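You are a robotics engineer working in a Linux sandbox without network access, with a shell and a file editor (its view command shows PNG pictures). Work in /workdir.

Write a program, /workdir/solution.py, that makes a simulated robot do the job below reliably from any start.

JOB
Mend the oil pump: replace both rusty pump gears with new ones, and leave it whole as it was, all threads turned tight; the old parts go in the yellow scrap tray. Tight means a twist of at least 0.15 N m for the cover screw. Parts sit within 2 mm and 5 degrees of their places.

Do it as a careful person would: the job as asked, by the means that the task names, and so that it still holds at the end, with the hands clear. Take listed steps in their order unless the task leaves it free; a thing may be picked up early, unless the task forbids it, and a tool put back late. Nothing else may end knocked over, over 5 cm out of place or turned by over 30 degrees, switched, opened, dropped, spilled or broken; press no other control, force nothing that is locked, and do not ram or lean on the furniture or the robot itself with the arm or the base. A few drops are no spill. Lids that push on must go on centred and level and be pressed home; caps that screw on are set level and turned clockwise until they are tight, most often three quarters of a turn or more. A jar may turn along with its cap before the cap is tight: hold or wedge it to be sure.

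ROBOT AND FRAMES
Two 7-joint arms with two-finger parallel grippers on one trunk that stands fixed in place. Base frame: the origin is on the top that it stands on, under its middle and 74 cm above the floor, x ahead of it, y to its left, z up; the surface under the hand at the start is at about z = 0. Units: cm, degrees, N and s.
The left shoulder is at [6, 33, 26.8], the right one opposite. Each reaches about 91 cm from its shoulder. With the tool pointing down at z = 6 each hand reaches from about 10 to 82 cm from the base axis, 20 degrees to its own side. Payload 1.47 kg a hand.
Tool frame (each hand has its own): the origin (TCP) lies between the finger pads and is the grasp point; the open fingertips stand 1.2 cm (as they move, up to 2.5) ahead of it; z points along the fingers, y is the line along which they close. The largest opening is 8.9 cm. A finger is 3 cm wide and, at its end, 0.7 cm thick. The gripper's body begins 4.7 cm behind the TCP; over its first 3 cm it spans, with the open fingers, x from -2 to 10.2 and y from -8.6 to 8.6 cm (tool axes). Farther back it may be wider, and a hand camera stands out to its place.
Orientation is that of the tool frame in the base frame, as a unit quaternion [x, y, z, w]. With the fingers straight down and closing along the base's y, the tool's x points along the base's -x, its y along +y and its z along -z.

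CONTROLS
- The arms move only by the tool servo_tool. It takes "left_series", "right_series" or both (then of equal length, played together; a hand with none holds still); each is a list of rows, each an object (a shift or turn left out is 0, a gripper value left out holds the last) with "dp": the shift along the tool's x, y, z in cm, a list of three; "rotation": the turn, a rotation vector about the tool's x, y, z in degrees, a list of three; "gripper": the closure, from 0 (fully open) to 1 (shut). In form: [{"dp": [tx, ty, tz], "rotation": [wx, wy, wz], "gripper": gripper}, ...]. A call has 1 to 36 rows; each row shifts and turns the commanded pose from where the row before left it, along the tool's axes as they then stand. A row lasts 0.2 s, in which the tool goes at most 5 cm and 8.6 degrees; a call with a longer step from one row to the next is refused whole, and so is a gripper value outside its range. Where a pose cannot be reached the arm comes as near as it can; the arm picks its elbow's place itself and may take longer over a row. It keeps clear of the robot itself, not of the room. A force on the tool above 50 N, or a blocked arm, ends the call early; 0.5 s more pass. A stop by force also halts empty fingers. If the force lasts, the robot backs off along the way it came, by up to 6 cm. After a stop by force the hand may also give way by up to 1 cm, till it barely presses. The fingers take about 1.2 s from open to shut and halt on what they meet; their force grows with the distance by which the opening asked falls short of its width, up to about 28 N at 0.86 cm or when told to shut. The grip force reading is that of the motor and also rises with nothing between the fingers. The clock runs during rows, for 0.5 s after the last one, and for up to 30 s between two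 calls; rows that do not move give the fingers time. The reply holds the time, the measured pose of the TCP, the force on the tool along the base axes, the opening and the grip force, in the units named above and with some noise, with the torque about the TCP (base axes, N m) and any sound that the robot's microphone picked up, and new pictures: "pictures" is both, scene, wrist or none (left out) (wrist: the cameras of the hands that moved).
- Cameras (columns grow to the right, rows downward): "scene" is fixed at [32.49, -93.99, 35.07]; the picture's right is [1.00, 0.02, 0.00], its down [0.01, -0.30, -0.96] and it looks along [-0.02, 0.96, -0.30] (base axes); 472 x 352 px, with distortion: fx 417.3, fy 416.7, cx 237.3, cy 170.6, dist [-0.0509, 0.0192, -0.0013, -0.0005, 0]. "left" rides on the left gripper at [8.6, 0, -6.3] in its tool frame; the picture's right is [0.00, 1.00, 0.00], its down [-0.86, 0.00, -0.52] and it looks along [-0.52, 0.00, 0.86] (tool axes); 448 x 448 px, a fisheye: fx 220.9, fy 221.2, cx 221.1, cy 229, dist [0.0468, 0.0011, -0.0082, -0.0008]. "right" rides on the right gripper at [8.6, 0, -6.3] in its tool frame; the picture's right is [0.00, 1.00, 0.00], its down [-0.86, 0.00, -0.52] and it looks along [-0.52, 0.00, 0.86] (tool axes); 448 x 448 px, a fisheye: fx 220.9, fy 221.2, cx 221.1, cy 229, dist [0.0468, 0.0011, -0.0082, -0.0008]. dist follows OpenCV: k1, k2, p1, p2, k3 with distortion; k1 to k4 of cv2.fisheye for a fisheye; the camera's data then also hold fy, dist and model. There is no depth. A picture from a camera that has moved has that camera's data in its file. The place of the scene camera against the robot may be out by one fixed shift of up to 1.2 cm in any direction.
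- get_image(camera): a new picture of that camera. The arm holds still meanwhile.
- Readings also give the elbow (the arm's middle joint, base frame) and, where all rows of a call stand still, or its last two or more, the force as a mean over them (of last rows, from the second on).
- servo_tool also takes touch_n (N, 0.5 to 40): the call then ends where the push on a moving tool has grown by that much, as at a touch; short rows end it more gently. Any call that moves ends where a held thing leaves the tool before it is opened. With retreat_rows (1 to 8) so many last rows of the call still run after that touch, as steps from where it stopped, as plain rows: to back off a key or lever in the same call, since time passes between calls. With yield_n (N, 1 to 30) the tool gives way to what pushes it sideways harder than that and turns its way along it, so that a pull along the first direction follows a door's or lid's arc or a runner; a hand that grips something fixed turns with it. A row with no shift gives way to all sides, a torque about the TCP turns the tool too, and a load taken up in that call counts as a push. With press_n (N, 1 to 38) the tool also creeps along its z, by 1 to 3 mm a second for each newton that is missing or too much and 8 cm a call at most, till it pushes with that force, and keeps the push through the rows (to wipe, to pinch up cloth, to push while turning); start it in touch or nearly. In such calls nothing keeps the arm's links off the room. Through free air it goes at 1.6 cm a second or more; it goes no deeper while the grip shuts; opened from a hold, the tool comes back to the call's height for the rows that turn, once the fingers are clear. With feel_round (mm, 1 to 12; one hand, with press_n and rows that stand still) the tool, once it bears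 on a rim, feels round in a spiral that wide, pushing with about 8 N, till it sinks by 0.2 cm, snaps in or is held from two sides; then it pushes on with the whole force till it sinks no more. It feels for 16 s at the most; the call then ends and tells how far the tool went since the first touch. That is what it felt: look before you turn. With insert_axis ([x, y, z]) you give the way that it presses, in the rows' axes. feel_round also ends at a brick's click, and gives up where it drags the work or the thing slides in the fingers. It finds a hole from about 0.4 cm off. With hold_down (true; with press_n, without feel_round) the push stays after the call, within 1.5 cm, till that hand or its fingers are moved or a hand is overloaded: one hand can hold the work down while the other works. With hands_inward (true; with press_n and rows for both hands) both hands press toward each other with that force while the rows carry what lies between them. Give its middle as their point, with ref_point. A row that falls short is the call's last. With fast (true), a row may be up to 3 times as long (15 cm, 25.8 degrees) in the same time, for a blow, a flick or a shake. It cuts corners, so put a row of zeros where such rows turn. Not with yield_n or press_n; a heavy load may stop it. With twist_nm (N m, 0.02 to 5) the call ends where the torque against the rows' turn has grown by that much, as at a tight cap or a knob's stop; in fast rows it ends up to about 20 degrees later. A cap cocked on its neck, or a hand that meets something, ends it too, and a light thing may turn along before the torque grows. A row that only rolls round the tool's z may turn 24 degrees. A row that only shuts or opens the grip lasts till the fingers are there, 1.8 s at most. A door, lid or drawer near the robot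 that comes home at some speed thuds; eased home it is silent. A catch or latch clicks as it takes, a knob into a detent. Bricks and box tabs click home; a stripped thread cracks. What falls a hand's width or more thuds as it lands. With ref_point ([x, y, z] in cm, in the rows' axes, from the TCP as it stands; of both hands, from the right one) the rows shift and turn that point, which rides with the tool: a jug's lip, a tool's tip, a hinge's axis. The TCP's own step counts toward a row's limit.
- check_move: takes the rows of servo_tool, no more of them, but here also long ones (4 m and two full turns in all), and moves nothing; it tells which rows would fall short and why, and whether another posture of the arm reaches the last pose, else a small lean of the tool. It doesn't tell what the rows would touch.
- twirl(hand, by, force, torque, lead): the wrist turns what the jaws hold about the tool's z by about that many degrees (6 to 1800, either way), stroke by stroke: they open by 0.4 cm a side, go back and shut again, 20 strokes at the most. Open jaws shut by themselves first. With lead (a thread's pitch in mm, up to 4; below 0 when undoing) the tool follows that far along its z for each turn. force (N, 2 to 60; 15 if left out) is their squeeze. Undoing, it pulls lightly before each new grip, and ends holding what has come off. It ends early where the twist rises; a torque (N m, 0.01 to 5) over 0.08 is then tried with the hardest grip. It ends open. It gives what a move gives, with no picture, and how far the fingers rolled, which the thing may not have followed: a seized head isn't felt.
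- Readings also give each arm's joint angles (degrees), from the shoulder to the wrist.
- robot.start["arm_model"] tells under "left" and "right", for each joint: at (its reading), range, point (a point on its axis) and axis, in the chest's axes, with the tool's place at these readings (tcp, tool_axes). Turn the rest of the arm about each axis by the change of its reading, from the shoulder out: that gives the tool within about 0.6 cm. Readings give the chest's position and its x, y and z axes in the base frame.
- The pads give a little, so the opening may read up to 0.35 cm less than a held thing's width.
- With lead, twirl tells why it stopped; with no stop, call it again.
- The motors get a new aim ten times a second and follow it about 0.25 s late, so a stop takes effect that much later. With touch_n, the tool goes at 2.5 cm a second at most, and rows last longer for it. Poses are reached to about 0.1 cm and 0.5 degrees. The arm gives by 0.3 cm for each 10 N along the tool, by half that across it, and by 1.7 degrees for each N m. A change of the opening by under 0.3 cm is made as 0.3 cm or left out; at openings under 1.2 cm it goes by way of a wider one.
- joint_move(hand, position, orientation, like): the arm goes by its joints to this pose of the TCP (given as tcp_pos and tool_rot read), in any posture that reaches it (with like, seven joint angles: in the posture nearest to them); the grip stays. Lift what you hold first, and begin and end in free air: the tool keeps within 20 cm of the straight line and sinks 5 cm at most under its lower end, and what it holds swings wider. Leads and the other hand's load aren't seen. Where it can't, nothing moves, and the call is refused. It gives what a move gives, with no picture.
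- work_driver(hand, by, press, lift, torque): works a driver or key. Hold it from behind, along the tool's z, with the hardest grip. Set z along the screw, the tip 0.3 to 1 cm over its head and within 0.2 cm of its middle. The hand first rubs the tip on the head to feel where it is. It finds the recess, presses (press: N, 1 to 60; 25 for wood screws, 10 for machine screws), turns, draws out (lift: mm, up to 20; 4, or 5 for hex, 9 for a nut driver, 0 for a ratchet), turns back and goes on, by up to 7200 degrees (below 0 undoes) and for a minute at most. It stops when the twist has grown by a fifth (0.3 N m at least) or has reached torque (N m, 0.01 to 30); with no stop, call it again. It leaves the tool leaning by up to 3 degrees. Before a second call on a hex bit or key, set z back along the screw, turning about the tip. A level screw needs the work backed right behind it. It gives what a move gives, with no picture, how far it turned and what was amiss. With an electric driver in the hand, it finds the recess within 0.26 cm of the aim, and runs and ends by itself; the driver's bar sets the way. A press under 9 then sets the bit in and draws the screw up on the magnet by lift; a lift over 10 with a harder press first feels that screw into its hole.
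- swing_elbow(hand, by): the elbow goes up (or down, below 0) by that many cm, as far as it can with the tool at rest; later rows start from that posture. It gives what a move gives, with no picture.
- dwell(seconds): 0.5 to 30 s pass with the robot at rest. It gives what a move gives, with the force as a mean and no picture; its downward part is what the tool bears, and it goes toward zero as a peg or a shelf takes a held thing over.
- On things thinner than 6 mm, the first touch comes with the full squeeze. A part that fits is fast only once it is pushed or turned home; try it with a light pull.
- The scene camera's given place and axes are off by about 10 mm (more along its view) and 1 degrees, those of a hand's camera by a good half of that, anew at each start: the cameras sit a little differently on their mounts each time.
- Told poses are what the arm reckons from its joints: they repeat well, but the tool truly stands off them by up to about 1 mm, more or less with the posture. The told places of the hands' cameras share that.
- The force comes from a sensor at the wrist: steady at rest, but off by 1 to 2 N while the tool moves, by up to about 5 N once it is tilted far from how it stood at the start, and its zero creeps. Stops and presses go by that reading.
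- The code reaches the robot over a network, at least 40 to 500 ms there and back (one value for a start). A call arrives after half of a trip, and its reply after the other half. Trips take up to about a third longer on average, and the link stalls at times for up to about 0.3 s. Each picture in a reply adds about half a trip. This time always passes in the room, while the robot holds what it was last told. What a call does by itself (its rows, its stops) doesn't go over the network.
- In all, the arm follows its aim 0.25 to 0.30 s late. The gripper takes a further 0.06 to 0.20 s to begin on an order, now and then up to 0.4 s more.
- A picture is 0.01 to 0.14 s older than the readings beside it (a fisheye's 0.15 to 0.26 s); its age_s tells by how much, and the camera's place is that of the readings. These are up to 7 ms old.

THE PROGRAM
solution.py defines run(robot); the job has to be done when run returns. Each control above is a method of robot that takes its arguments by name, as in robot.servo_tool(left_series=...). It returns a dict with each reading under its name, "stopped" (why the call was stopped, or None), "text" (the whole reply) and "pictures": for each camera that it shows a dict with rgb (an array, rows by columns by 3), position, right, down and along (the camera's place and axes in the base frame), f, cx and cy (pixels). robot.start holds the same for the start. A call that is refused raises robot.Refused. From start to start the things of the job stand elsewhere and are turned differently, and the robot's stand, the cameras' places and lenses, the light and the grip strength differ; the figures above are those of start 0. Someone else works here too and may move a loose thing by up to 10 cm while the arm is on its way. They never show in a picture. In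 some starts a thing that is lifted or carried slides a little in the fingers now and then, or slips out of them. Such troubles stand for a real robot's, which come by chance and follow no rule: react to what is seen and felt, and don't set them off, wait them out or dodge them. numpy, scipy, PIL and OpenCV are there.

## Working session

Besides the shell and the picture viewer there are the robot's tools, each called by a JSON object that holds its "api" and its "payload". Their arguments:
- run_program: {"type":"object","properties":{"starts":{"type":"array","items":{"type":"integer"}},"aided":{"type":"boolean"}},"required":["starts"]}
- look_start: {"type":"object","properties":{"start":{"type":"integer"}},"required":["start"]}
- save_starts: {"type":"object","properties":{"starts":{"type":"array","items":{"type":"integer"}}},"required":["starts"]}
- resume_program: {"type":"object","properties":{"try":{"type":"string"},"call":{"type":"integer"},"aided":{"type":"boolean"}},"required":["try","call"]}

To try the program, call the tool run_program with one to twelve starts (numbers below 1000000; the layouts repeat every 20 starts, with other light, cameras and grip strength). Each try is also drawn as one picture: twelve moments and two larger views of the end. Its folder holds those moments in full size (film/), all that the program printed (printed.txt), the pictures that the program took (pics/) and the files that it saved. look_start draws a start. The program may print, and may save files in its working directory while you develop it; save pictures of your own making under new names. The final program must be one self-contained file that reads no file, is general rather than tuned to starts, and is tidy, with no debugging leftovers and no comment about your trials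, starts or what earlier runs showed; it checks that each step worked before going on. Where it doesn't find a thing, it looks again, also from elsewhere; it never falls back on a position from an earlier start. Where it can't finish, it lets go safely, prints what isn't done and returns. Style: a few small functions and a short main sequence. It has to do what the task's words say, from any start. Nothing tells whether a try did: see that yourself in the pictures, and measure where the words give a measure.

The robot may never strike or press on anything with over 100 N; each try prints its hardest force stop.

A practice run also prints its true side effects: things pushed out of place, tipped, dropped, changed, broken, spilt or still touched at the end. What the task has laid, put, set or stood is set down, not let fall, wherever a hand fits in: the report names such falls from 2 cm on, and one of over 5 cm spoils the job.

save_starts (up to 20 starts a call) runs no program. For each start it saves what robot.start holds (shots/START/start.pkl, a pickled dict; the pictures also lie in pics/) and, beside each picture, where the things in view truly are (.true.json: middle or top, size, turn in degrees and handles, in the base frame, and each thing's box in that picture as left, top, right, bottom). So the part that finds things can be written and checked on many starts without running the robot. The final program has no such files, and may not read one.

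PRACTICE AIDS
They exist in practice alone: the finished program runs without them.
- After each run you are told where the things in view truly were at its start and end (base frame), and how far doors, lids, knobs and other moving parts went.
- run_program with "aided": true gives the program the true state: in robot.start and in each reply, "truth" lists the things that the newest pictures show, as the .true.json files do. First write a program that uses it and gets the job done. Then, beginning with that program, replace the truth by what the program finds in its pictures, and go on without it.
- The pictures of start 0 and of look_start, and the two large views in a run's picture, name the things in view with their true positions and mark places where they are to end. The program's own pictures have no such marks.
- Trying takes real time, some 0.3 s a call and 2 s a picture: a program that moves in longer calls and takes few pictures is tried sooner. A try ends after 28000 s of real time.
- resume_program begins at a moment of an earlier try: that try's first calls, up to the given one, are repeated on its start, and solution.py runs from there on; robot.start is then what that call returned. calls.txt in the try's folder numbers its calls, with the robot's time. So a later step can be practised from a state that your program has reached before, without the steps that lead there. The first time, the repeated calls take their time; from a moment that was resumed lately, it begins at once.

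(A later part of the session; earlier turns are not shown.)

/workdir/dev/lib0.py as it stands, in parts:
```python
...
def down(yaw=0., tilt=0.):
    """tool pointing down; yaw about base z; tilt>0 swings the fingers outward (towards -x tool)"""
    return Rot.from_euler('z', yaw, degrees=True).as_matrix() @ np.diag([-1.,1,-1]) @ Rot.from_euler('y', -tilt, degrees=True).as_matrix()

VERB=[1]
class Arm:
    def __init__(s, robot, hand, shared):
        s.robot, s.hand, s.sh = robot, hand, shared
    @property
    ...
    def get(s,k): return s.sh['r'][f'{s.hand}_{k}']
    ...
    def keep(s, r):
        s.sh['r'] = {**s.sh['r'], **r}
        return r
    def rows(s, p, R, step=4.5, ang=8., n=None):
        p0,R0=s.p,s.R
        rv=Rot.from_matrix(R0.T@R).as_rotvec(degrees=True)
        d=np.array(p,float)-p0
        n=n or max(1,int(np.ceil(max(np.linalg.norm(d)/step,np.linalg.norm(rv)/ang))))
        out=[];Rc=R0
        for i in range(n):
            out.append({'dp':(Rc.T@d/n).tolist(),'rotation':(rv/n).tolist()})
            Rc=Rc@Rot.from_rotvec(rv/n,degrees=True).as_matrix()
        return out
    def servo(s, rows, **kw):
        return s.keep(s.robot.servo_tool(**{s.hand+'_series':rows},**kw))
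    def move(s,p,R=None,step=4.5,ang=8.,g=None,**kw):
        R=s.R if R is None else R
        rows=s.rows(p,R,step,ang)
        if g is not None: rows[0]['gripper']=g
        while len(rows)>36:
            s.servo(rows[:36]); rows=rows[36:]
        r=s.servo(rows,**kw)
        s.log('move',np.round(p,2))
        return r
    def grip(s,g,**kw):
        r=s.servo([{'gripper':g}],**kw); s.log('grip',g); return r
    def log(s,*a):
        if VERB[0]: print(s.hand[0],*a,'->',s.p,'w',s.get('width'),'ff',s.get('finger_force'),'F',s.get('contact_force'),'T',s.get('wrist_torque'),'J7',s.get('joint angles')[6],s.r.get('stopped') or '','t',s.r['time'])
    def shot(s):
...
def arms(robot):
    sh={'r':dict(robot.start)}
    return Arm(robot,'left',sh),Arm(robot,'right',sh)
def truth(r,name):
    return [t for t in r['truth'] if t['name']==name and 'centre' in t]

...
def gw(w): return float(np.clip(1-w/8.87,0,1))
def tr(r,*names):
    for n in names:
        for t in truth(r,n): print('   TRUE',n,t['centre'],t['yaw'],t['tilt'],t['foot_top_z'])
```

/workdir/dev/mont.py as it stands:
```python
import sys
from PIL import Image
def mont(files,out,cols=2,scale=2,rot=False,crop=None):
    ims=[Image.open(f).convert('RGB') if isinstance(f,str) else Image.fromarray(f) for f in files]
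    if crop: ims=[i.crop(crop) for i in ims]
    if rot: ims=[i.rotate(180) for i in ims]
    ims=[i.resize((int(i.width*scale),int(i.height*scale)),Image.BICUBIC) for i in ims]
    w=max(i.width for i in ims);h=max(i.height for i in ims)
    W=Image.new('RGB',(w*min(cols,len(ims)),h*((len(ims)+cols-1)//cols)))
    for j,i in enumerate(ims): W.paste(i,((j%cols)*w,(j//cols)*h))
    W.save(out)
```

```bash
cd /workdir; cat runs/004_start0/printed.txt | cut -c1-200 | grep -v '23.7, -8.9'
```

```text
r move [ 40 -40  30] -> [ 39.91 -39.98  29.96] w 8.87 ff 0.1 F [-0.2, 0.1, -0.3] T [0.0, -0.02, 0.0] J7 147.6  t 1.2
l move [ 30.7 -15.1  12. ] -> [ 30.8  -15.13  11.94] w 2.13 ff 0.0 F [0.3, 0.4, 0.2] T [-0.06, 0.02, 0.0] J7 -91.1  t 3.5
l move [ 30.7 -15.1   9.4] -> [ 30.61 -15.09   9.53] w 2.13 ff 0.0 F [0.2, 0.0, 0.3] T [0.0, 0.03, 0.01] J7 -90.5  t 4.7
l move [ 30.7  -15.1    8.35] -> [ 30.69 -15.18   8.27] w 2.13 ff 0.1 F [0.0, 0.1, 0.2] T [-0.03, 0.0, 0.0] J7 -90.1  t 6.9
l grip 1 -> [ 30.63 -15.08   8.22] w 1.27 ff 28.1 F [-1.1, 2.8, 0.4] T [0.04, 0.06, -0.01] J7 -89.8  t 8.9
l roll -10 -> [ 30.64 -15.09   8.21] w 1.27 ff 27.7 F [-0.4, 3.1, 0.2] T [-0.01, -0.01, -0.01] J7 -80.6  t 11.2
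l roll -10 -> [ 30.63 -15.1    8.2 ] w 1.27 ff 27.6 F [-0.3, 3.0, 0.1] T [0.04, -0.04, 0.0] J7 -70.9  t 13.2
l roll -10 -> [ 30.65 -15.11   8.2 ] w 1.27 ff 27.5 F [-0.6, 3.1, 0.0] T [0.01, -0.04, 0.01] J7 -61.8  t 15.2
l roll -10 -> [ 30.66 -15.11   8.2 ] w 1.27 ff 27.8 F [0.2, -0.5, -0.4] T [0.0, 0.0, -0.01] J7 -52.7  t 18.0
l roll -10 -> [ 30.67 -15.12   8.21] w 1.27 ff 27.9 F [0.5, -0.5, -2.4] T [-0.04, -0.03, 0.01] J7 -43.1  t 20.0
l roll -10 -> [ 30.68 -15.12   8.21] w 1.27 ff 27.7 F [0.5, -1.0, -3.3] T [-0.06, 0.02, 0.01] J7 -34.9  t 22.0
l roll -200 -> [ 30.73 -14.96   8.24] w 1.27 ff 28.1 F [-0.8, 5.1, -0.1] T [0.17, -0.05, -0.01] J7 152.7  t 25.0
   TRUE cover screw [30.7, -15.1, 5.5] 172.0 0 [4.4, 6.6]
l grip 0.7632468996617813 -> [ 30.75 -14.97   8.19] w 2.07 ff 0.1 F [0.0, 0.1, 0.6] T [-0.02, 0.01, -0.01] J7 152.3  t 28.4
l roll 260 -> [ 30.65 -15.15   8.21] w 2.07 ff 0.1 F [-0.4, -0.2, 0.1] T [0.02, -0.07, 0.0] J7 -89.5  t 32.0
l move [ 30.7  -15.1    8.45] -> [ 30.72 -15.15   8.48] w 2.07 ff 0.1 F [0.0, 0.2, -0.1] T [-0.04, 0.0, 0.0] J7 -88.7  t 33.2
l grip 1 -> [ 30.71 -15.07   8.52] w 1.16 ff 27.6 F [-1.0, 2.5, 1.2] T [0.02, 0.0, 0.01] J7 -88.7  t 34.8
l turn -> [ 30.77 -15.07   8.6 ] w 1.16 ff 28.3 F [-0.5, 2.1, 0.6] T [0.07, -0.05, 0.01] J7 154.1  t 38.4
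   TRUE cover screw [30.7, -15.1, 5.6] 70.0 0 [4.5, 6.7]
[]
l grip 0.7632468996617813 -> [ 30.78 -15.11   8.64] w 2.07 ff 0.2 F [0.0, 0.3, 0.0] T [-0.05, 0.0, 0.0] J7 153.6  t 40.1
l roll 260 -> [ 30.75 -15.07   8.61] w 2.07 ff 0.1 F [0.0, 0.1, 0.2] T [-0.01, -0.01, 0.01] J7 -89.4  t 43.7
l move [ 30.7  -15.1    8.54] -> [ 30.73 -15.09   8.51] w 2.07 ff 0.0 F [-0.1, 0.2, -0.1] T [-0.03, -0.02, 0.0] J7 -89.2  t 45.0
l grip 1 -> [ 30.72 -15.05   8.52] w 1.27 ff 27.8 F [-0.7, 1.9, 0.3] T [0.03, 0.04, 0.0] J7 -89.6  t 46.7
l turn -> [ 30.74 -14.96   8.68] w 1.16 ff 27.8 F [-0.7, 5.4, 1.4] T [0.06, -0.02, -0.02] J7 153.8  t 50.4
   TRUE cover screw [30.7, -15.1, 5.7] -50.0 0 [4.6, 6.8]
[]
l grip 0.7632468996617813 -> [ 30.73 -14.95   8.68] w 2.07 ff 0.0 F [0.0, 0.1, 0.0] T [-0.02, 0.0, 0.0] J7 153.9  t 52.6
l roll 260 -> [ 30.72 -15.09   8.66] w 2.07 ff 0.0 F [0.2, 0.3, 0.2] T [-0.04, 0.03, 0.0] J7 -89.4  t 56.2
l move [ 30.7  -15.1    8.63] -> [ 30.73 -15.09   8.68] w 2.07 ff 0.1 F [-0.2, 0.1, 0.0] T [-0.02, -0.03, 0.0] J7 -89.2  t 57.4
l grip 1 -> [ 30.72 -15.06   8.66] w 1.27 ff 28.2 F [-0.7, 2.7, 1.2] T [0.02, -0.01, -0.01] J7 -89.1  t 59.1
l turn -> [ 30.71 -14.94   8.78] w 1.16 ff 27.3 F [0.2, 4.6, 2.0] T [0.08, -0.03, -0.01] J7 153.7  t 62.7
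   TRUE cover screw [30.7, -15.1, 5.8] -169.0 0 [4.7, 6.9]
[]
l grip 0.7632468996617813 -> [ 30.71 -14.94   8.77] w 2.07 ff 0.1 F [-0.2, 0.3, 0.0] T [-0.05, -0.03, 0.0] J7 154.0  t 65.0
l roll 260 -> [ 30.61 -15.17   8.79] w 2.07 ff 0.0 F [0.0, 0.0, -0.2] T [-0.02, 0.02, 0.0] J7 -89.7  t 68.5
l move [ 30.7  -15.1    8.72] -> [ 30.79 -15.08   8.71] w 2.07 ff 0.0 F [-0.2, 0.1, 0.0] T [-0.03, -0.03, 0.0] J7 -89.4  t 69.7
l grip 1 -> [ 30.79 -15.06   8.71] w 1.27 ff 27.9 F [-0.4, 0.8, 0.1] T [0.0, -0.01, -0.01] J7 -89.4  t 71.6
l turn -> [ 30.73 -15.01   8.84] w 1.12 ff 27.5 F [-1.2, 2.7, 0.7] T [-0.03, 0.0, -0.02] J7 154.1  t 75.2
   TRUE cover screw [30.7, -15.1, 5.9] 70.0 0 [4.8, 7.0]
[]
l grip 0.7632468996617813 -> [ 30.75 -15.11   8.82] w 2.07 ff 0.0 F [0.0, 0.0, 0.0] T [-0.02, 0.0, 0.0] J7 154.1  t 76.9
l roll 260 -> [ 30.8  -15.1    8.91] w 2.07 ff 0.1 F [-0.4, 0.2, 0.0] T [-0.04, -0.06, -0.02] J7 -90.1  t 80.4
l move [ 30.7  -15.1    8.81] -> [ 30.69 -15.07   8.79] w 2.07 ff 0.1 F [0.0, 0.2, -0.1] T [-0.04, -0.01, 0.0] J7 -89.2  t 81.7
l grip 1 -> [ 30.68 -15.06   8.79] w 1.27 ff 28.5 F [-0.7, 0.9, 0.0] T [-0.03, 0.0, 0.0] J7 -89.0  t 83.4
l turn -> [ 30.68 -15.03   8.91] w 1.16 ff 28.0 F [0.4, 0.8, 0.9] T [-0.02, 0.0, -0.01] J7 154.4  t 87.0
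   TRUE cover screw [30.7, -15.1, 5.9] -50.0 0 [4.8, 7.0]
[]
l grip 0.7632468996617813 -> [ 30.69 -15.04   8.9 ] w 2.07 ff 0.1 F [0.0, 0.3, 0.1] T [-0.05, 0.0, -0.01] J7 154.2  t 88.8
l roll 260 -> [ 30.68 -15.08   8.87] w 2.07 ff 0.1 F [0.0, 0.2, 0.2] T [-0.03, 0.0, 0.0] J7 -89.4  t 92.6
l move [ 30.7 -15.1   8.9] -> [ 30.68 -15.06   8.95] w 2.07 ff 0.1 F [-0.1, 0.1, 0.1] T [-0.03, -0.02, 0.0] J7 -89.8  t 93.8
l grip 1 -> [ 30.69 -15.07   8.94] w 1.27 ff 27.8 F [0.0, 0.0, 0.0] T [-0.02, -0.01, 0.0] J7 -89.8  t 95.6
l turn -> [ 30.73 -15.06   9.02] w 1.27 ff 27.9 F [0.4, 1.5, -0.2] T [0.02, -0.05, -0.01] J7 153.5  t 99.2
   TRUE cover screw [30.7, -15.1, 6.0] -150.0 0 [4.9, 7.2]
[]
```

```bash
cd /workdir; cat >> dev/lib0.py <<'EOF'
def settle(A,p,R,tol=.03,n=4):
    v=VERB[0]; VERB[0]=0; out=[]
    for i in range(n):
        e=A.p-p; a=np.linalg.norm(Rot.from_matrix(A.R@R.T).as_rotvec(degrees=True))
        out.append((e.round(2).tolist(),round(float(a),2)))
        if np.abs(e).max()<tol: break
        A.move(p,R)
    VERB[0]=v; print('settle',out)
def roll(A,deg,step=23,**kw):
    n=int(np.ceil(abs(deg)/step))
    r=A.servo([{'rotation':[0,0,deg/n]}]*n,**kw); A.log('roll',deg); return r
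def turnrows(deg,lead=0):
    n=int(np.ceil(abs(deg)/23.5))
    return [{'rotation':[0,0,deg/n],'dp':[0,0,lead*deg/n/360]}]*n
EOF
cat > dev/e4.py <<'EOF'
def undo(A,xy,k):
    A.move([*xy,12],down(0),g=gw(2.1))
    A.move([*xy,9.4],down(0)); settle(A,np.array([*xy,9.4]),down(0))
    A.move([*xy,8.35],down(0),step=.3,touch_n=3)
    for i in range(k):
        A.servo([{'gripper':1}]+turnrows(-280,.125)+[{'gripper':gw(2.1)}]+turnrows(280),pictures='wrist'); A.log('stroke'); tr(A.r,'cover screw')
    A.move([*xy,12],down(0))
def run(robot):
    L,R=arms(robot)
    R.move([40,-40,30],down(0))
    undo(L,(30.7,-15.1),6)
    undo(L,(23.7,-8.9),6)
    r=L.move([27.2,-12,12],down(90),g=gw(3.4),pictures='wrist'); tr(r,'cover screw','pump cover')
    L.move([27.2,-12,8.4],down(90),step=.5,touch_n=3)
    L.grip(1,pictures='wrist')
    r=L.move([27.2,-12,9.4],down(90),step=.2,pictures='wrist'); tr(r,'cover screw','pump cover')
    r=L.move([27.2,-12,12],down(90),step=.5,pictures='wrist'); tr(r,'cover screw','pump cover')
    r=L.move([38,2,12],down(90),step=2,pictures='wrist'); tr(r,'cover screw','pump cover')
    r=L.move([38,2,5],down(90),step=2)
    r=L.move([38,2,3],down(90),step=.2,touch_n=4,pictures='wrist'); tr(r,'cover screw','pump cover')
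    L.grip(gw(3.4))
    r=L.move([38,2,12],down(90),pictures='wrist'); tr(r,'cover screw','pump cover')
    r=L.move([28,-12,12],down(0),g=0,pictures='wrist'); print(r['truth'])
    r=L.move([30,-12,9],down(0,-31),pictures='wrist')
    r=L.move([27.2,-12,10],down(0),pictures='wrist')
EOF
cat dev/lib0.py dev/e4.py > solution.py
```

```text
(no output)
```

{"api": "run_program", "payload": {"starts": [0], "aided": true}}

```text
start 0: the program ran to its end; ended at 144 s after 42 calls; force stops 0; side effects: none; picture: runs/005_start0/film.png
truly, at the start (base frame, cm): new pump gear middle [19.2, 23.3, 2.6], turned 179.0 degrees; new pump gear middle [19.8, -0.7, 2.6], turned 132.0 degrees; pump cover middle [27.2, -12.0, 6.1], turned -90.0 degrees; cover screw middle [23.7, -8.9, 5.4], turned -90.0 degrees; cover screw middle [30.7, -15.1, 5.4], turned -90.0 degrees; yellow scrap tray top [28.1, -35.9, 0.4], turned -52.0 degrees; leaflet middle [58.1, -21.6, 13.3], turned -71.0 degrees; red hex key middle [24.7, 15.6, 5.7], turned -63.0 degrees; yellow scrap tray middle [28.1, -35.9, 1.5], turned -52.0 degrees; gear board middle [21.0, 13.7, 1.6], turned -63.0 degrees
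truly, at the end (base frame, cm): new pump gear middle [19.2, 23.3, 2.6], turned 179.0 degrees; new pump gear middle [19.8, -0.7, 2.6], turned 132.0 degrees; pump cover middle [38.1, 2.0, 1.3], turned -90.0 degrees; cover screw middle [34.5, 5.0, 1.1], turned 104.0 degrees; cover screw middle [41.6, -1.2, 1.1], turned 116.0 degrees; rusty pump gear middle [27.2, -10.2, 3.7], turned -90.0 degrees; rusty pump gear middle [27.2, -13.7, 3.7], turned -72.0 degrees; yellow scrap tray top [28.1, -35.9, 0.4], turned -52.0 degrees; yellow scrap tray middle [28.1, -35.9, 1.5], turned -52.0 degrees; red hex key middle [24.7, 15.6, 5.7], turned -63.0 degrees; gear board middle [21.0, 13.7, 1.6], turned -63.0 degrees; leaflet middle [58.1, -21.6, 13.3], turned -71.0 degrees
ot t 132.2
   TRUE cover screw [34.5, 5.0, 1.1] 104.0 0 [0.0, 2.2]
   TRUE cover screw [41.6, -1.2, 1.1] 116.0 0 [0.0, 2.2]
   TRUE pump cover [38.1, 2.0, 1.3] -90.0 0 [0.0, 2.5]
l grip 0.6166854565952649 -> [38.09  2.    3.51] w 3.44 ff 0.0 F [-0.1, 0.2, 0.0] T [-0.04, -0.01, 0.0] J7 -44.0  t 134.1
l move [38  2 12] -> [37.86  2.07 11.92] w 3.44 ff 0.1 F [0.2, -0.1, -0.2] T [0.01, 0.03, -0.01] J7 -45.6  t 135.6
   TRUE cover screw [34.5, 5.0, 1.1] 104.0 0 [0.0, 2.2]
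   TRUE cover screw [41.6, -1.2, 1.1] 116.0 0 [0.0, 2.2]
   TRUE pump cover [38.1, 2.0, 1.3] -90.0 0 [0.0, 2.5]
l move [ 28 -12  12] -> [ 28.09 -12.15  12.12] w 8.83 ff 0.1 F [0.0, 0.4, 0.2] T [-0.07, 0.0, 0.0] J7 -111.2  t 139.2
[{'name': 'new pump gear', 'centre': [19.2, 23.3, 2.6], 'size': [4.3, 4.1, 5.2], 'yaw': 179.0, 'tilt': 0, 'foot_top_z': [0.0, 5.2]}, {'name': 'new pump gear', 'centre': [19.8, -0.7, 2.6], 'size': [4.3, 4.1, 5.2], 'yaw': 132.0, 'tilt': 0, 'foot_top_z': [0.0, 5.2]}, {'name': 'pump cover', 'centre': [38.1, 2.0, 1.3], 'size': [10.0, 9.1, 2.5], 'yaw': -90.0, 'tilt': 0, 'foot_top_z': [0.0, 2.5]}, {'name': 'cover screw', 'centre': [34.5, 5.0, 1.1], 'size': [1.3, 1.3, 2.2], 'yaw': 104.0, 'tilt': 0, 'foot_top_z': [0.0, 2.2]}, {'name': 'cover screw', 'centre': [41.6, -1.2, 1.1], 'size': [1.3, 1.3, 2.2], 'yaw': 116.0, 'tilt': 0, 'foot_top_z': [0.0, 2.2]}, {'name': 'rusty pump gear', 'centre': [27.2, -10.2, 3.7], 'size': [4.3, 4.1, 5.2], 'yaw': -90.0, 'tilt': 0, 'foot_top_z': [1.1, 6.3]}, {'name': 'rusty pump gear', 'centre': [27.2, -13.7, 3.7], 'size': [4.3, 4.1, 5.2], 'yaw': -72.0, 'tilt': 0, 'foot_top_z': [1.1, 6.3]}, {'name': 'yellow scrap tray', 'top': [28.1, -35.9, 0.4], 'size': [16.0, 12.0], 'yaw': -52.0}, {'name': 'yellow scrap tray', 'centre': [28.1, -35.9, 1.5], 'size': [17.0, 13.0, 3.0], 'yaw': -52.0, 'tilt': 0, 'foot_top_z': [0.0, 3.0]}, {'name': 'red hex key', 'centre': [24.7, 15.6, 5.7], 'size': [7.6, 1.8, 10.6], 'yaw': -63.0, 'tilt': 0, 'foot_top_z': [0.4, 11.0]}, {'name': 'gear board', 'centre': [21.0, 13.7, 1.6], 'size': [14.0, 13.0, 3.2], 'yaw': -63.0, 'tilt': 0, 'foot_top_z': [0.0, 3.2]}, {'name': 'leaflet', 'centre': [58.1, -21.6, 13.3], 'size': [42.0, 19.3, 26.5], 'yaw': -71.0, 'tilt': 0, 'foot_top_z': [0.0, 26.5]}]
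l move [ 30 -12   9] -> [ 30.09 -11.89   9.1 ] w 8.83 ff 0.0 F [-0.9, 0.4, 0.1] T [-0.04, -0.14, 0.04] J7 -132.9  t 141.3
l move [ 27.2 -12.   10. ] -> [ 27.19 -12.11   9.92] w 8.83 ff 0.1 F [0.1, 0.2, 0.0] T [-0.04, 0.02, 0.0] J7 -109.7  t 143.5
```

```bash
cd /workdir; cat runs/005_start0/printed.txt | cut -c1-150 | sed 's/stopped in row/STOP/; s/cover screw/s/' | head -75; ls runs/005_start0/pics | grep png | tr '\n' ' '
```

```text
r move [ 40 -40  30] -> [ 39.93 -40.    29.94] w 8.87 ff 0.1 F [0.0, -0.1, -0.2] T [0.03, 0.0, 0.0] J7 147.6  t 1.2
l move [ 30.7 -15.1  12. ] -> [ 30.78 -15.13  12.  ] w 2.13 ff 0.0 F [0.1, 0.3, 0.2] T [-0.05, -0.01, 0.0] J7 -110.4  t 3.6
l move [ 30.7 -15.1   9.4] -> [ 30.6  -15.11   9.44] w 2.13 ff 0.0 F [0.0, 0.3, 0.3] T [-0.06, -0.01, 0.01] J7 -109.7  t 4.7
settle [([-0.1, -0.01, 0.04], 0.36), ([-0.01, 0.02, -0.07], 0.26), ([0.05, 0.04, 0.05], 0.43), ([0.04, -0.05, -0.01], 0.36)]
l move [ 30.7  -15.1    8.35] -> [ 30.73 -15.04   8.39] w 2.13 ff 0.1 F [-0.1, 0.0, 0.1] T [0.0, -0.02, 0.0] J7 -109.0  t 11.4
l stroke -> [ 30.77 -15.04   8.49] w 2.07 ff 0.0 F [0.1, 0.0, 0.3] T [0.01, 0.01, 0.0] J7 -109.9  t 18.3
   TRUE s [23.7, -8.9, 5.4] -90.0 0 [4.3, 6.5]
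   TRUE s [30.7, -15.1, 5.5] -175.0 0 [4.4, 6.6]
l stroke -> [ 30.72 -15.11   8.57] w 2.07 ff 0.0 F [0.0, 0.0, 0.1] T [-0.01, 0.0, 0.0] J7 -109.9  t 25.7
   TRUE s [23.7, -8.9, 5.4] -90.0 0 [4.3, 6.5]
   TRUE s [30.7, -15.1, 5.6] 96.0 0 [4.5, 6.7]
l stroke -> [ 30.71 -15.03   8.67] w 2.07 ff 0.1 F [-0.2, -0.4, 0.0] T [0.05, -0.02, 0.0] J7 -109.7  t 32.9
   TRUE s [23.7, -8.9, 5.4] -90.0 0 [4.3, 6.5]
   TRUE s [30.7, -15.1, 5.7] 9.0 0 [4.6, 6.8]
l stroke -> [ 30.76 -15.02   8.81] w 2.07 ff 0.1 F [-0.1, 0.4, -0.2] T [-0.06, -0.03, 0.01] J7 -110.0  t 40.3
   TRUE s [23.7, -8.9, 5.4] -90.0 0 [4.3, 6.5]
   TRUE s [30.7, -15.1, 5.8] -70.0 0 [4.7, 6.9]
l stroke -> [ 30.7  -15.11   8.99] w 2.07 ff 0.0 F [0.1, -0.1, -0.1] T [0.01, 0.02, -0.01] J7 -110.4  t 47.5
   TRUE s [23.7, -8.9, 5.4] -90.0 0 [4.3, 6.5]
   TRUE s [30.7, -15.1, 5.9] -171.0 0 [4.8, 7.0]
l stroke -> [ 30.73 -15.08   9.04] w 2.07 ff 0.1 F [-0.2, 0.3, -0.3] T [-0.05, -0.03, -0.01] J7 -109.6  t 55.0
   TRUE s [23.7, -8.9, 5.4] -90.0 0 [4.3, 6.5]
   TRUE s [30.7, -15.1, 5.9] 115.0 0 [4.8, 7.0]
l move [ 30.7 -15.1  12. ] -> [ 30.71 -15.05  12.07] w 2.07 ff 0.0 F [0.0, -0.1, 0.1] T [0.0, -0.01, 0.0] J7 -110.8  t 56.4
l move [23.7 -8.9 12. ] -> [23.69 -8.85 12.02] w 2.07 ff 0.0 F [-0.1, -0.2, 0.0] T [0.03, 0.0, 0.0] J7 -110.2  t 58.0
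l move [23.7 -8.9  9.4] -> [23.63 -9.    9.4 ] w 2.07 ff 0.0 F [-0.3, 0.2, 0.3] T [-0.03, -0.04, -0.01] J7 -108.7  t 59.2
settle [([-0.07, -0.1, 0.0], 0.43), ([0.0, 0.05, 0.0], 0.43), ([0.02, 0.03, -0.02], 0.34), ([0.02, -0.01, -0.03], 0.43)]
l move [23.7  -8.9   8.35] -> [23.69 -8.91  8.3 ] w 2.07 ff 0.0 F [0.0, 0.1, 0.2] T [-0.01, 0.0, 0.0] J7 -107.5  t 65.9
l stroke -> [23.67 -8.88  8.48] w 2.07 ff 0.0 F [0.3, 0.3, 0.3] T [-0.08, 0.02, -0.01] J7 -108.3  t 72.9
   TRUE s [23.7, -8.9, 5.5] -174.0 0 [4.4, 6.6]
   TRUE s [30.7, -15.1, 5.9] 115.0 0 [4.8, 7.0]
l stroke -> [23.63 -8.84  8.54] w 2.13 ff 0.0 F [-0.1, 0.4, -0.2] T [-0.07, 0.0, -0.01] J7 -108.7  t 79.9
   TRUE s [23.7, -8.9, 5.6] 99.0 0 [4.5, 6.7]
   TRUE s [30.7, -15.1, 5.9] 115.0 0 [4.8, 7.0]
l stroke -> [23.63 -8.87  8.7 ] w 2.07 ff 0.1 F [-0.3, 0.1, -0.1] T [0.0, -0.04, -0.01] J7 -108.5  t 87.3
   TRUE s [23.7, -8.9, 5.7] 7.0 0 [4.6, 6.8]
   TRUE s [30.7, -15.1, 5.9] 115.0 0 [4.8, 7.0]
l stroke -> [23.65 -8.89  8.83] w 2.07 ff 0.1 F [-0.1, 0.1, 0.2] T [-0.02, -0.02, -0.01] J7 -108.6  t 94.6
   TRUE s [23.7, -8.9, 5.8] -79.0 0 [4.7, 6.9]
   TRUE s [30.7, -15.1, 5.9] 115.0 0 [4.8, 7.0]
l stroke -> [23.64 -8.83  8.95] w 2.07 ff 0.0 F [-0.1, 0.2, 0.4] T [-0.04, -0.02, 0.0] J7 -107.9  t 102.0
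   TRUE s [23.7, -8.9, 5.9] -178.0 0 [4.8, 7.0]
   TRUE s [30.7, -15.1, 5.9] 115.0 0 [4.8, 7.0]
l stroke -> [23.68 -8.83  9.04] w 2.13 ff 0.0 F [0.0, 0.1, 0.1] T [-0.03, 0.0, 0.0] J7 -108.8  t 109.4
   TRUE s [23.7, -8.9, 5.9] 103.0 0 [4.8, 7.0]
   TRUE s [30.7, -15.1, 5.9] 115.0 0 [4.8, 7.0]
l move [23.7 -8.9 12. ] -> [23.65 -8.93 12.05] w 2.13 ff 0.1 F [-0.2, 0.3, 0.0] T [-0.06, -0.03, 0.0] J7 -110.1  t 111.0
l move [ 27.2 -12.   12. ] -> [ 27.23 -12.03  12.07] w 3.4 ff 0.0 F [-0.1, 0.1, 0.1] T [-0.03, -0.02, 0.0] J7 -22.2  t 114.4
   TRUE s [23.7, -8.9, 5.9] 103.0 0 [4.8, 7.0]
   TRUE s [30.7, -15.1, 5.9] 115.0 0 [4.8, 7.0]
   TRUE pump cover [27.2, -12.0, 6.1] -90.0 0 [4.8, 7.3]
l move [ 27.2 -12.    8.4] -> [ 27.3  -12.02   8.3 ] w 3.4 ff 0.1 F [0.1, 0.1, 0.1] T [-0.03, 0.01, 0.0] J7 -21.5  t 117.2
l grip 1 -> [ 27.28 -12.03   8.33] w 2.07 ff 28.1 F [-0.9, 0.1, 0.4] T [-0.02, 0.01, 0.04] J7 -21.5  t 119.2
l move [ 27.2 -12.    9.4] -> [ 27.23 -11.93   9.4 ] w 2.07 ff 28.0 F [-0.2, 0.0, -2.0] T [-0.03, -0.03, -0.01] J7 -21.7  t 121.7
   TRUE s [23.7, -8.9, 6.5] 103.0 0 [5.4, 7.6]
   TRUE s [30.7, -15.1, 6.5] 115.0 0 [5.4, 7.6]
   TRUE pump cover [27.2, -11.9, 7.1] -90.0 0 [5.9, 8.4]
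l move [ 27.2 -12.   12. ] -> [ 27.18 -11.92  11.97] w 2.07 ff 28.2 F [-0.1, 0.2, -2.0] T [-0.05, -0.02, -0.01] J7 -23.1  t 124.1
   TRUE s [23.7, -8.9, 9.1] 103.0 0 [8.0, 10.2]
   TRUE s [30.6, -15.1, 9.1] 115.0 0 [8.0, 10.2]
   TRUE pump cover [27.2, -11.9, 9.7] -90.0 0 [8.4, 11.0]
l move [38  2 12] -> [38.03  1.98 12.07] w 2.07 ff 27.9 F [0.1, 0.3, -1.8] T [-0.07, 0.0, 0.0] J7 -45.7  t 127.3
   TRUE s [34.5, 5.0, 9.2] 103.0 0 [8.1, 10.3]
   TRUE s [41.5, -1.2, 9.1] 115.0 0 [8.0, 10.2]
   TRUE pump cover [38.0, 2.0, 9.8] -90.0 0 [8.5, 11.1]
l move [38  2  5] -> [37.95  1.91  4.99] w 2.07 ff 28.0 F [-0.2, 0.4, -1.9] T [-0.06, -0.03, 0.0] J7 -44.1  t 129.3
l move [38  2  3] -> [38.1   1.98  3.51] w 2.07 ff 27.5 F [-0.8, 0.8, 1.0] T [-0.12, -0.1, 0.0] J7 -44.0 STOP 10 (left hand): the force on t
   TRUE s [34.5, 5.0, 1.1] 104.0 0 [0.0, 2.2]
   TRUE s [41.6, -1.2, 1.1] 116.0 0 [0.0, 2.2]
   TRUE pump cover [38.1, 2.0, 1.3] -90.0 0 [0.0, 2.5]
l grip 0.6166854565952649 -> [38.09  2.    3.51] w 3.44 ff 0.0 F [-0.1, 0.2, 0.0] T [-0.04, -0.01, 0.0] J7 -44.0  t 134.1
l move [38  2 12] -> [37.86  2.07 11.92] w 3.44 ff 0.1 F [0.2, -0.1, -0.2] T [0.01, 0.03, -0.01] J7 -45.6  t 135.6
   TRUE s [34.5, 5.0, 1.1] 104.0 0 [0.0, 2.2]
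   TRUE s [41.6, -1.2, 1.1] 116.0 0 [0.0, 2.2]
   TRUE pump cover [38.1, 2.0, 1.3] -90.0 0 [0.0, 2.5]
000_left.png 000_right.png 000_scene.png 011_left.png 013_left.png 015_left.png 017_left.png 019_left.png 021_left.png 033_left.png 035_left.png 037_left.png 039_left.png 041_left.png 043_left.png 046_left.png 049_left.png 050_left.png 051_left.png 053_left.png 055_left.png 058_left.png 059_left.png 060_left.png 062_left.png 
```

```bash
cd /workdir; python3 -c "
import sys,glob; sys.path.insert(0,'dev')
from mont import *
mont([f'runs/005_start0/pics/{n}_left.png' for n in ['021','051','058','059','060','062']],'v/a.png',3,2,True,crop=(84,140,364,380))
"
```

```text
(no output)
```

View /workdir/v/a.png

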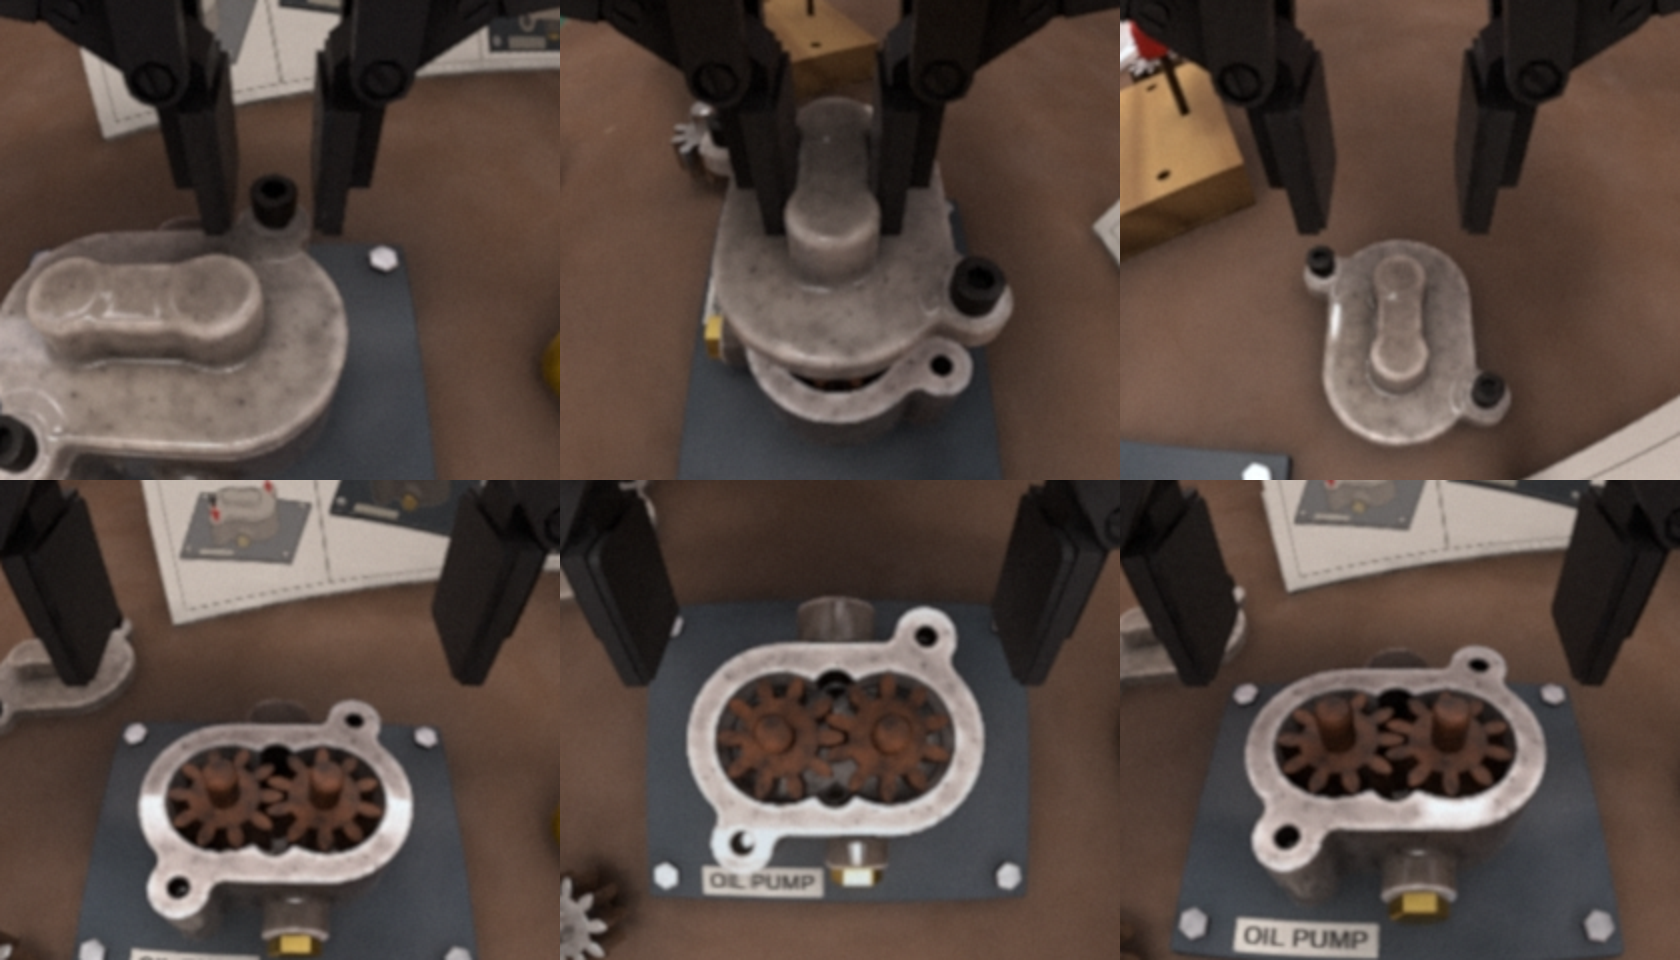

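```bash
cd /workdir; python3 - <<'EOF'
s=open('dev/lib0.py').read()
s=s.replace("s.robot, s.hand, s.sh = robot, hand, shared","s.robot, s.hand, s.sh = robot, hand, shared; s.sync()\n    def sync(s): s.cp,s.cR=s.p,s.R")
s=s.replace("p0,R0=s.p,s.R","p0,R0=s.cp,s.cR")
s=s.replace("""        return s.keep(s.robot.servo_tool(**{s.hand+'_series':rows},**kw))""",
"""        r=s.keep(s.robot.servo_tool(**{s.hand+'_series':rows},**kw))
        p,R=s.cp.copy(),s.cR
        for w in rows:
            p=p+R@np.array(w.get('dp',[0,0,0.])); R=R@Rot.from_rotvec(w.get('rotation',[0,0,0.]),degrees=True).as_matrix()
        if 'feel_round' in kw or 'yield_n' in kw or 'twist_nm' in kw: s.sync()
        elif 'press_n' in kw:
            s.cp=p+R[:,2]*((s.p-p)@R[:,2]); s.cR=R
        elif r['stopped']:
            d=p-s.cp; d/=np.linalg.norm(d)+1e-9
            s.cp=s.cp+d*((s.p-s.cp)@d)
        else: s.cp,s.cR=p,R
        return r""")
s=s.replace("R=s.R if R is None else R","R=s.cR if R is None else R")
s=s.replace("s.r.get('stopped') or ''","(s.r.get('stopped') or '')[:17]")
s=s.replace("""        for t in truth(r,n): print('   TRUE',n,t['centre'],t['yaw'],t['tilt'],t['foot_top_z'])""","""        print('   TRUE',n,[(t['centre'],t['yaw'],t['foot_top_z']) for t in truth(r,n)])""")
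open('dev/lib0.py','w').write(s)
EOF
cat > dev/e5.py <<'EOF'
def run(robot):
    L,R=arms(robot)
    L.move([40,15,25],down(0))
    for y,dst in ((-13.75,(30.2,-38.6)),(-10.25,(26,-33.2))):
        R.move([27.2,y,12],down(60),g=gw(2.4))
        R.move([27.2,y,9],down(60))
        R.move([27.2,y,7.45],down(60),step=.4,touch_n=3)
        R.grip(1)
        r=R.move([27.2,y,12.5],down(60),step=.6,pictures='wrist'); tr(r,'rusty pump gear')
        R.move([*dst,12.5],down(60))
        R.move([*dst,7.6])
        r=R.move([*dst,6],step=.2,touch_n=3,pictures='wrist'); tr(r,'rusty pump gear')
        R.grip(gw(3))
        r=R.move([*dst,13],pictures='wrist'); tr(r,'rusty pump gear')
    R.move([30,-12,10],down(0,-31),g=0,pictures='wrist')
    R.move([40,-35,25],down(0))
    L.move([19.8,-.7,13],down(30),g=gw(3))
    L.move([19.8,-.7,6.35],step=1,pictures='wrist')
    L.grip(1)
    r=L.move([19.8,-.7,12.5],step=1,pictures='wrist'); tr(r,'new pump gear')
    r=L.move([30,-5,18],down(0),pictures='wrist'); tr(r,'new pump gear')
    R.move([30,-22,14],down(90,59),pictures='wrist')
    R.move([30,-14,16],down(90,59),pictures='wrist')
    R.move([40,-35,25],down(0))
    r=L.move([27.2,-10.25,12.5],down(24),pictures='wrist'); tr(r,'new pump gear')
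EOF
cat dev/lib0.py dev/e5.py > solution.py
```

```text
(no output)
```

{"api": "resume_program", "payload": {"try": "005_start0", "call": 42, "aided": true}}

```text
start 0: the program ran to its end; ended at 220 s after 32 calls; force stops 0; side effects: op gear1 is still touched; picture: runs/006_start0/film.png
truly, at the start (base frame, cm): new pump gear middle [19.2, 23.3, 2.6], turned 179.0 degrees; new pump gear middle [19.8, -0.7, 2.6], turned 132.0 degrees; pump cover middle [27.2, -12.0, 6.1], turned -90.0 degrees; cover screw middle [23.7, -8.9, 5.4], turned -90.0 degrees; cover screw middle [30.7, -15.1, 5.4], turned -90.0 degrees; yellow scrap tray top [28.1, -35.9, 0.4], turned -52.0 degrees; leaflet middle [58.1, -21.6, 13.3], turned -71.0 degrees; red hex key middle [24.7, 15.6, 5.7], turned -63.0 degrees; yellow scrap tray middle [28.1, -35.9, 1.5], turned -52.0 degrees; gear board middle [21.0, 13.7, 1.6], turned -63.0 degrees
truly, at the end (base frame, cm): new pump gear middle [19.2, 23.3, 2.6], turned 179.0 degrees; new pump gear middle [27.1, -10.2, 8.6], turned 125.0 degrees; pump cover middle [38.1, 2.0, 1.3], turned -90.0 degrees; cover screw middle [34.5, 5.0, 1.1], turned 104.0 degrees; cover screw middle [41.6, -1.2, 1.1], turned 116.0 degrees; rusty pump gear middle [26.1, -33.1, 3.0], turned -91.0 degrees; rusty pump gear middle [30.2, -38.6, 3.0], turned -72.0 degrees; yellow scrap tray top [28.1, -35.9, 0.4], turned -52.0 degrees; red hex key middle [24.7, 15.6, 5.7], turned -63.0 degrees; yellow scrap tray middle [28.1, -35.9, 1.5], turned -52.0 degrees; gear board middle [21.0, 13.7, 1.6], turned -63.0 degrees; leaflet middle [58.1, -21.6, 13.3], turned -71.0 degrees
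 5.6])]
r move [ 26.  -33.2  12.5] -> [ 25.88 -33.16  12.48] w 1.2 ff 27.7 F [-0.2, 0.2, -1.8] T [-0.01, -0.03, 0.0] J7 97.9  t 179.6
r move [ 26.  -33.2   7.6] -> [ 25.91 -33.16   7.58] w 1.2 ff 27.5 F [-0.1, 0.1, -1.5] T [0.0, -0.01, -0.01] J7 102.5  t 181.4
r move [ 26.  -33.2   6. ] -> [ 25.98 -33.15   6.76] w 1.2 ff 28.1 F [-0.2, 0.1, -1.6] T [-0.01, -0.03, 0.0] J7 128.9 stopped in row 7  t 184.4
   TRUE rusty pump gear [([26.0, -33.1, 3.0], -91.0, [0.4, 5.6]), ([30.2, -38.6, 3.0], -72.0, [0.4, 5.6])]
r grip 0.661781285231116 -> [ 25.93 -33.16   6.77] w 3.0 ff 0.0 F [-0.3, 0.1, 0.1] T [0.0, -0.05, 0.0] J7 128.9  t 186.2
r move [ 26.  -33.2  13. ] -> [ 25.9  -33.18  12.92] w 3.0 ff 0.0 F [-0.2, 0.0, -0.2] T [0.02, -0.03, -0.01] J7 129.2  t 187.6
   TRUE rusty pump gear [([26.1, -33.1, 3.0], -91.0, [0.4, 5.6]), ([30.2, -38.6, 3.0], -72.0, [0.4, 5.6])]
r move [ 30 -12  10] -> [ 29.91 -12.06  10.01] w 8.87 ff 0.1 F [-0.7, 0.4, -0.5] T [-0.04, -0.06, 0.02] J7 175.2  t 191.5
r move [ 40 -35  25] -> [ 39.98 -34.97  24.92] w 8.87 ff 0.0 F [-0.5, 0.1, 0.1] T [0.0, -0.07, 0.0] J7 144.8  t 194.8
l move [19.8 -0.7 13. ] -> [19.86 -0.68 13.14] w 2.96 ff 0.1 F [0.0, 0.3, 0.0] T [-0.05, -0.01, -0.01] J7 -89.5  t 198.1
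l move [19.8  -0.7   6.35] -> [19.88 -0.67  6.45] w 2.96 ff 0.1 F [-0.1, 0.3, 0.2] T [-0.05, -0.01, 0.0] J7 -84.0  t 200.5
l grip 1 -> [19.88 -0.67  6.47] w 1.16 ff 27.7 F [0.1, 0.2, 0.2] T [-0.03, 0.0, 0.0] J7 -84.0  t 202.7
l move [19.8 -0.7 12.5] -> [19.9  -0.63 12.58] w 1.16 ff 27.3 F [0.0, 0.0, -2.1] T [0.0, -0.01, -0.01] J7 -89.3  t 205.9
   TRUE new pump gear [([19.2, 23.3, 2.6], 179.0, [0.0, 5.2]), ([19.8, -0.7, 8.7], 132.0, [6.1, 11.3])]
l move [30 -5 18] -> [30.11 -4.92 18.01] w 1.16 ff 28.5 F [-0.1, 0.5, -1.9] T [-0.07, -0.03, 0.0] J7 -122.2  t 207.9
   TRUE new pump gear [([19.2, 23.3, 2.6], 179.0, [0.0, 5.2]), ([30.0, -4.9, 14.2], 102.0, [11.5, 16.8])]
r move [ 30 -22  14] -> [ 29.92 -22.    14.02] w 8.87 ff 0.1 F [-1.3, -0.2, -1.8] T [0.27, -0.11, -0.17] J7 30.7  t 212.6
r move [ 30 -14  16] -> [ 29.99 -14.04  15.96] w 8.87 ff 0.1 F [-1.3, -0.1, -1.7] T [0.25, -0.09, -0.16] J7 40.4  t 214.2
r move [ 40 -35  25] -> [ 39.95 -35.11  24.99] w 8.87 ff 0.1 F [0.0, 0.0, 0.1] T [0.01, 0.0, 0.0] J7 146.1  t 218.2
l move [ 27.2  -10.25  12.5 ] -> [ 27.22 -10.22  12.49] w 1.16 ff 27.8 F [-0.2, 0.1, -2.3] T [-0.02, -0.03, -0.02] J7 -87.6  t 220.0
   TRUE new pump gear [([19.2, 23.3, 2.6], 179.0, [0.0, 5.2]), ([27.1, -10.2, 8.6], 126.0, [6.0, 11.3])]
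```

```bash
cd /workdir; d=$(ls -d runs/* | tail -1); echo $d; cat $d/printed.txt | cut -c1-150 | head -32; ls $d/pics | grep png | tr '\n' ' '; tail -2 $d/calls.txt
```

```text
runs/006_start0
l move [40 15 25] -> [40.01 14.95 25.07] w 8.83 ff 0.1 F [0.0, 0.1, 0.0] T [-0.03, 0.0, 0.01] J7 -152.2  t 147.2
r move [ 27.2  -13.75  12.  ] -> [ 27.14 -13.7   12.  ] w 2.39 ff 0.2 F [-0.2, -0.2, 0.1] T [0.04, -0.04, 0.0] J7 125.0  t 150.0
r move [ 27.2  -13.75   9.  ] -> [ 27.17 -13.74   9.04] w 2.39 ff 0.2 F [-0.2, -0.2, 0.5] T [0.04, -0.04, -0.01] J7 124.0  t 151.1
r move [ 27.2  -13.75   7.45] -> [ 27.2  -13.7    7.48] w 2.39 ff 0.1 F [-0.4, 0.2, 0.2] T [-0.02, -0.06, 0.01] J7 123.2  t 153.0
r grip 1 -> [ 27.2  -13.72   7.46] w 1.16 ff 27.4 F [0.1, -0.5, 0.2] T [-0.02, -0.05, 0.0] J7 123.1  t 154.5
r move [ 27.2  -13.75  12.5 ] -> [ 27.18 -13.74  12.49] w 1.16 ff 28.3 F [-0.3, -0.1, -1.6] T [0.03, -0.04, 0.0] J7 125.3  t 157.3
   TRUE rusty pump gear [([27.2, -10.2, 3.7], -90.0, [1.1, 6.3]), ([27.2, -13.8, 8.8], -72.0, [6.1, 11.4])]
r move [ 30.2 -38.6  12.5] -> [ 30.1  -38.63  12.5 ] w 1.16 ff 27.9 F [-0.1, 0.0, -1.6] T [0.01, -0.02, -0.01] J7 87.8  t 159.7
r move [ 30.2 -38.6   7.6] -> [ 30.16 -38.62   7.59] w 1.16 ff 28.2 F [-0.2, -0.2, -1.7] T [0.03, -0.03, 0.01] J7 87.5  t 161.1
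r move [ 30.2 -38.6   6. ] -> [ 30.16 -38.56   6.78] w 1.16 ff 28.1 F [-0.2, 0.1, -1.8] T [0.0, -0.03, -0.01] J7 87.6 stopped in row 7  t 163.4
   TRUE rusty pump gear [([27.2, -10.2, 3.7], -90.0, [1.1, 6.3]), ([30.1, -38.6, 3.0], -72.0, [0.4, 5.6])]
r grip 0.661781285231116 -> [ 30.18 -38.56   6.75] w 3.0 ff 0.0 F [-0.1, 0.1, 0.0] T [0.0, -0.02, 0.0] J7 87.6  t 165.2
r move [ 30.2 -38.6  13. ] -> [ 30.11 -38.62  12.99] w 3.0 ff 0.1 F [0.1, 0.0, 0.1] T [0.02, 0.01, 0.0] J7 87.8  t 166.7
   TRUE rusty pump gear [([27.2, -10.2, 3.7], -90.0, [1.1, 6.3]), ([30.2, -38.6, 3.0], -72.0, [0.4, 5.6])]
r move [ 27.2  -10.25  12.  ] -> [ 27.06 -10.23  12.04] w 2.39 ff 0.0 F [-0.3, 0.1, 0.2] T [-0.01, -0.05, 0.01] J7 130.2  t 169.4
r move [ 27.2  -10.25   9.  ] -> [ 27.1  -10.24   9.04] w 2.39 ff 0.0 F [-0.2, -0.1, 0.0] T [0.02, -0.02, 0.0] J7 128.7  t 170.7
r move [ 27.2  -10.25   7.45] -> [ 27.12 -10.21   7.44] w 2.39 ff 0.1 F [-0.1, -0.1, 0.2] T [0.04, -0.03, 0.0] J7 128.0  t 172.4
r grip 1 -> [ 27.14 -10.23   7.46] w 1.2 ff 27.3 F [-0.1, -0.2, 0.1] T [0.04, -0.03, -0.01] J7 127.9  t 174.2
r move [ 27.2  -10.25  12.5 ] -> [ 27.09 -10.28  12.5 ] w 1.2 ff 28.2 F [-0.3, 0.3, -1.9] T [-0.03, -0.04, -0.01] J7 130.0  t 177.0
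   TRUE rusty pump gear [([27.2, -10.2, 8.7], -91.0, [6.1, 11.3]), ([30.2, -38.6, 3.0], -72.0, [0.4, 5.6])]
r move [ 26.  -33.2  12.5] -> [ 25.88 -33.16  12.48] w 1.2 ff 27.7 F [-0.2, 0.2, -1.8] T [-0.01, -0.03, 0.0] J7 97.9  t 179.6
r move [ 26.  -33.2   7.6] -> [ 25.91 -33.16   7.58] w 1.2 ff 27.5 F [-0.1, 0.1, -1.5] T [0.0, -0.01, -0.01] J7 102.5  t 181.4
r move [ 26.  -33.2   6. ] -> [ 25.98 -33.15   6.76] w 1.2 ff 28.1 F [-0.2, 0.1, -1.6] T [-0.01, -0.03, 0.0] J7 128.9 stopped in row 7  t 184.4
   TRUE rusty pump gear [([26.0, -33.1, 3.0], -91.0, [0.4, 5.6]), ([30.2, -38.6, 3.0], -72.0, [0.4, 5.6])]
r grip 0.661781285231116 -> [ 25.93 -33.16   6.77] w 3.0 ff 0.0 F [-0.3, 0.1, 0.1] T [0.0, -0.05, 0.0] J7 128.9  t 186.2
r move [ 26.  -33.2  13. ] -> [ 25.9  -33.18  12.92] w 3.0 ff 0.0 F [-0.2, 0.0, -0.2] T [0.02, -0.03, -0.01] J7 129.2  t 187.6
   TRUE rusty pump gear [([26.1, -33.1, 3.0], -91.0, [0.4, 5.6]), ([30.2, -38.6, 3.0], -72.0, [0.4, 5.6])]
r move [ 30 -12  10] -> [ 29.91 -12.06  10.01] w 8.87 ff 0.1 F [-0.7, 0.4, -0.5] T [-0.04, -0.06, 0.02] J7 175.2  t 191.5
r move [ 40 -35  25] -> [ 39.98 -34.97  24.92] w 8.87 ff 0.0 F [-0.5, 0.1, 0.1] T [0.0, -0.07, 0.0] J7 144.8  t 194.8
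l move [19.8 -0.7 13. ] -> [19.86 -0.68 13.14] w 2.96 ff 0.1 F [0.0, 0.3, 0.0] T [-0.05, -0.01, -0.01] J7 -89.5  t 198.1
l move [19.8  -0.7   6.35] -> [19.88 -0.67  6.45] w 2.96 ff 0.1 F [-0.1, 0.3, 0.2] T [-0.05, -0.01, 0.0] J7 -84.0  t 200.5
l grip 1 -> [19.88 -0.67  6.47] w 1.16 ff 27.7 F [0.1, 0.2, 0.2] T [-0.03, 0.0, 0.0] J7 -84.0  t 202.7
063_left.png 070_right.png 074_right.png 076_right.png 082_right.png 086_right.png 088_right.png 089_right.png 093_left.png 096_left.png 097_left.png 098_right.png 099_right.png 102_left.png 73 218.2 s servo_tool
74 220.0 s servo_tool
```

```bash
cd /workdir; python3 -c "
import sys,glob; sys.path.insert(0,'dev')
from mont import *
mont([f'runs/006_start0/pics/{n}.png' for n in ['088_right','089_right','097_left','098_right','099_right','102_left']],'v/a.png',3,2,True,crop=(84,110,364,350))
"
```

```text
(no output)
```

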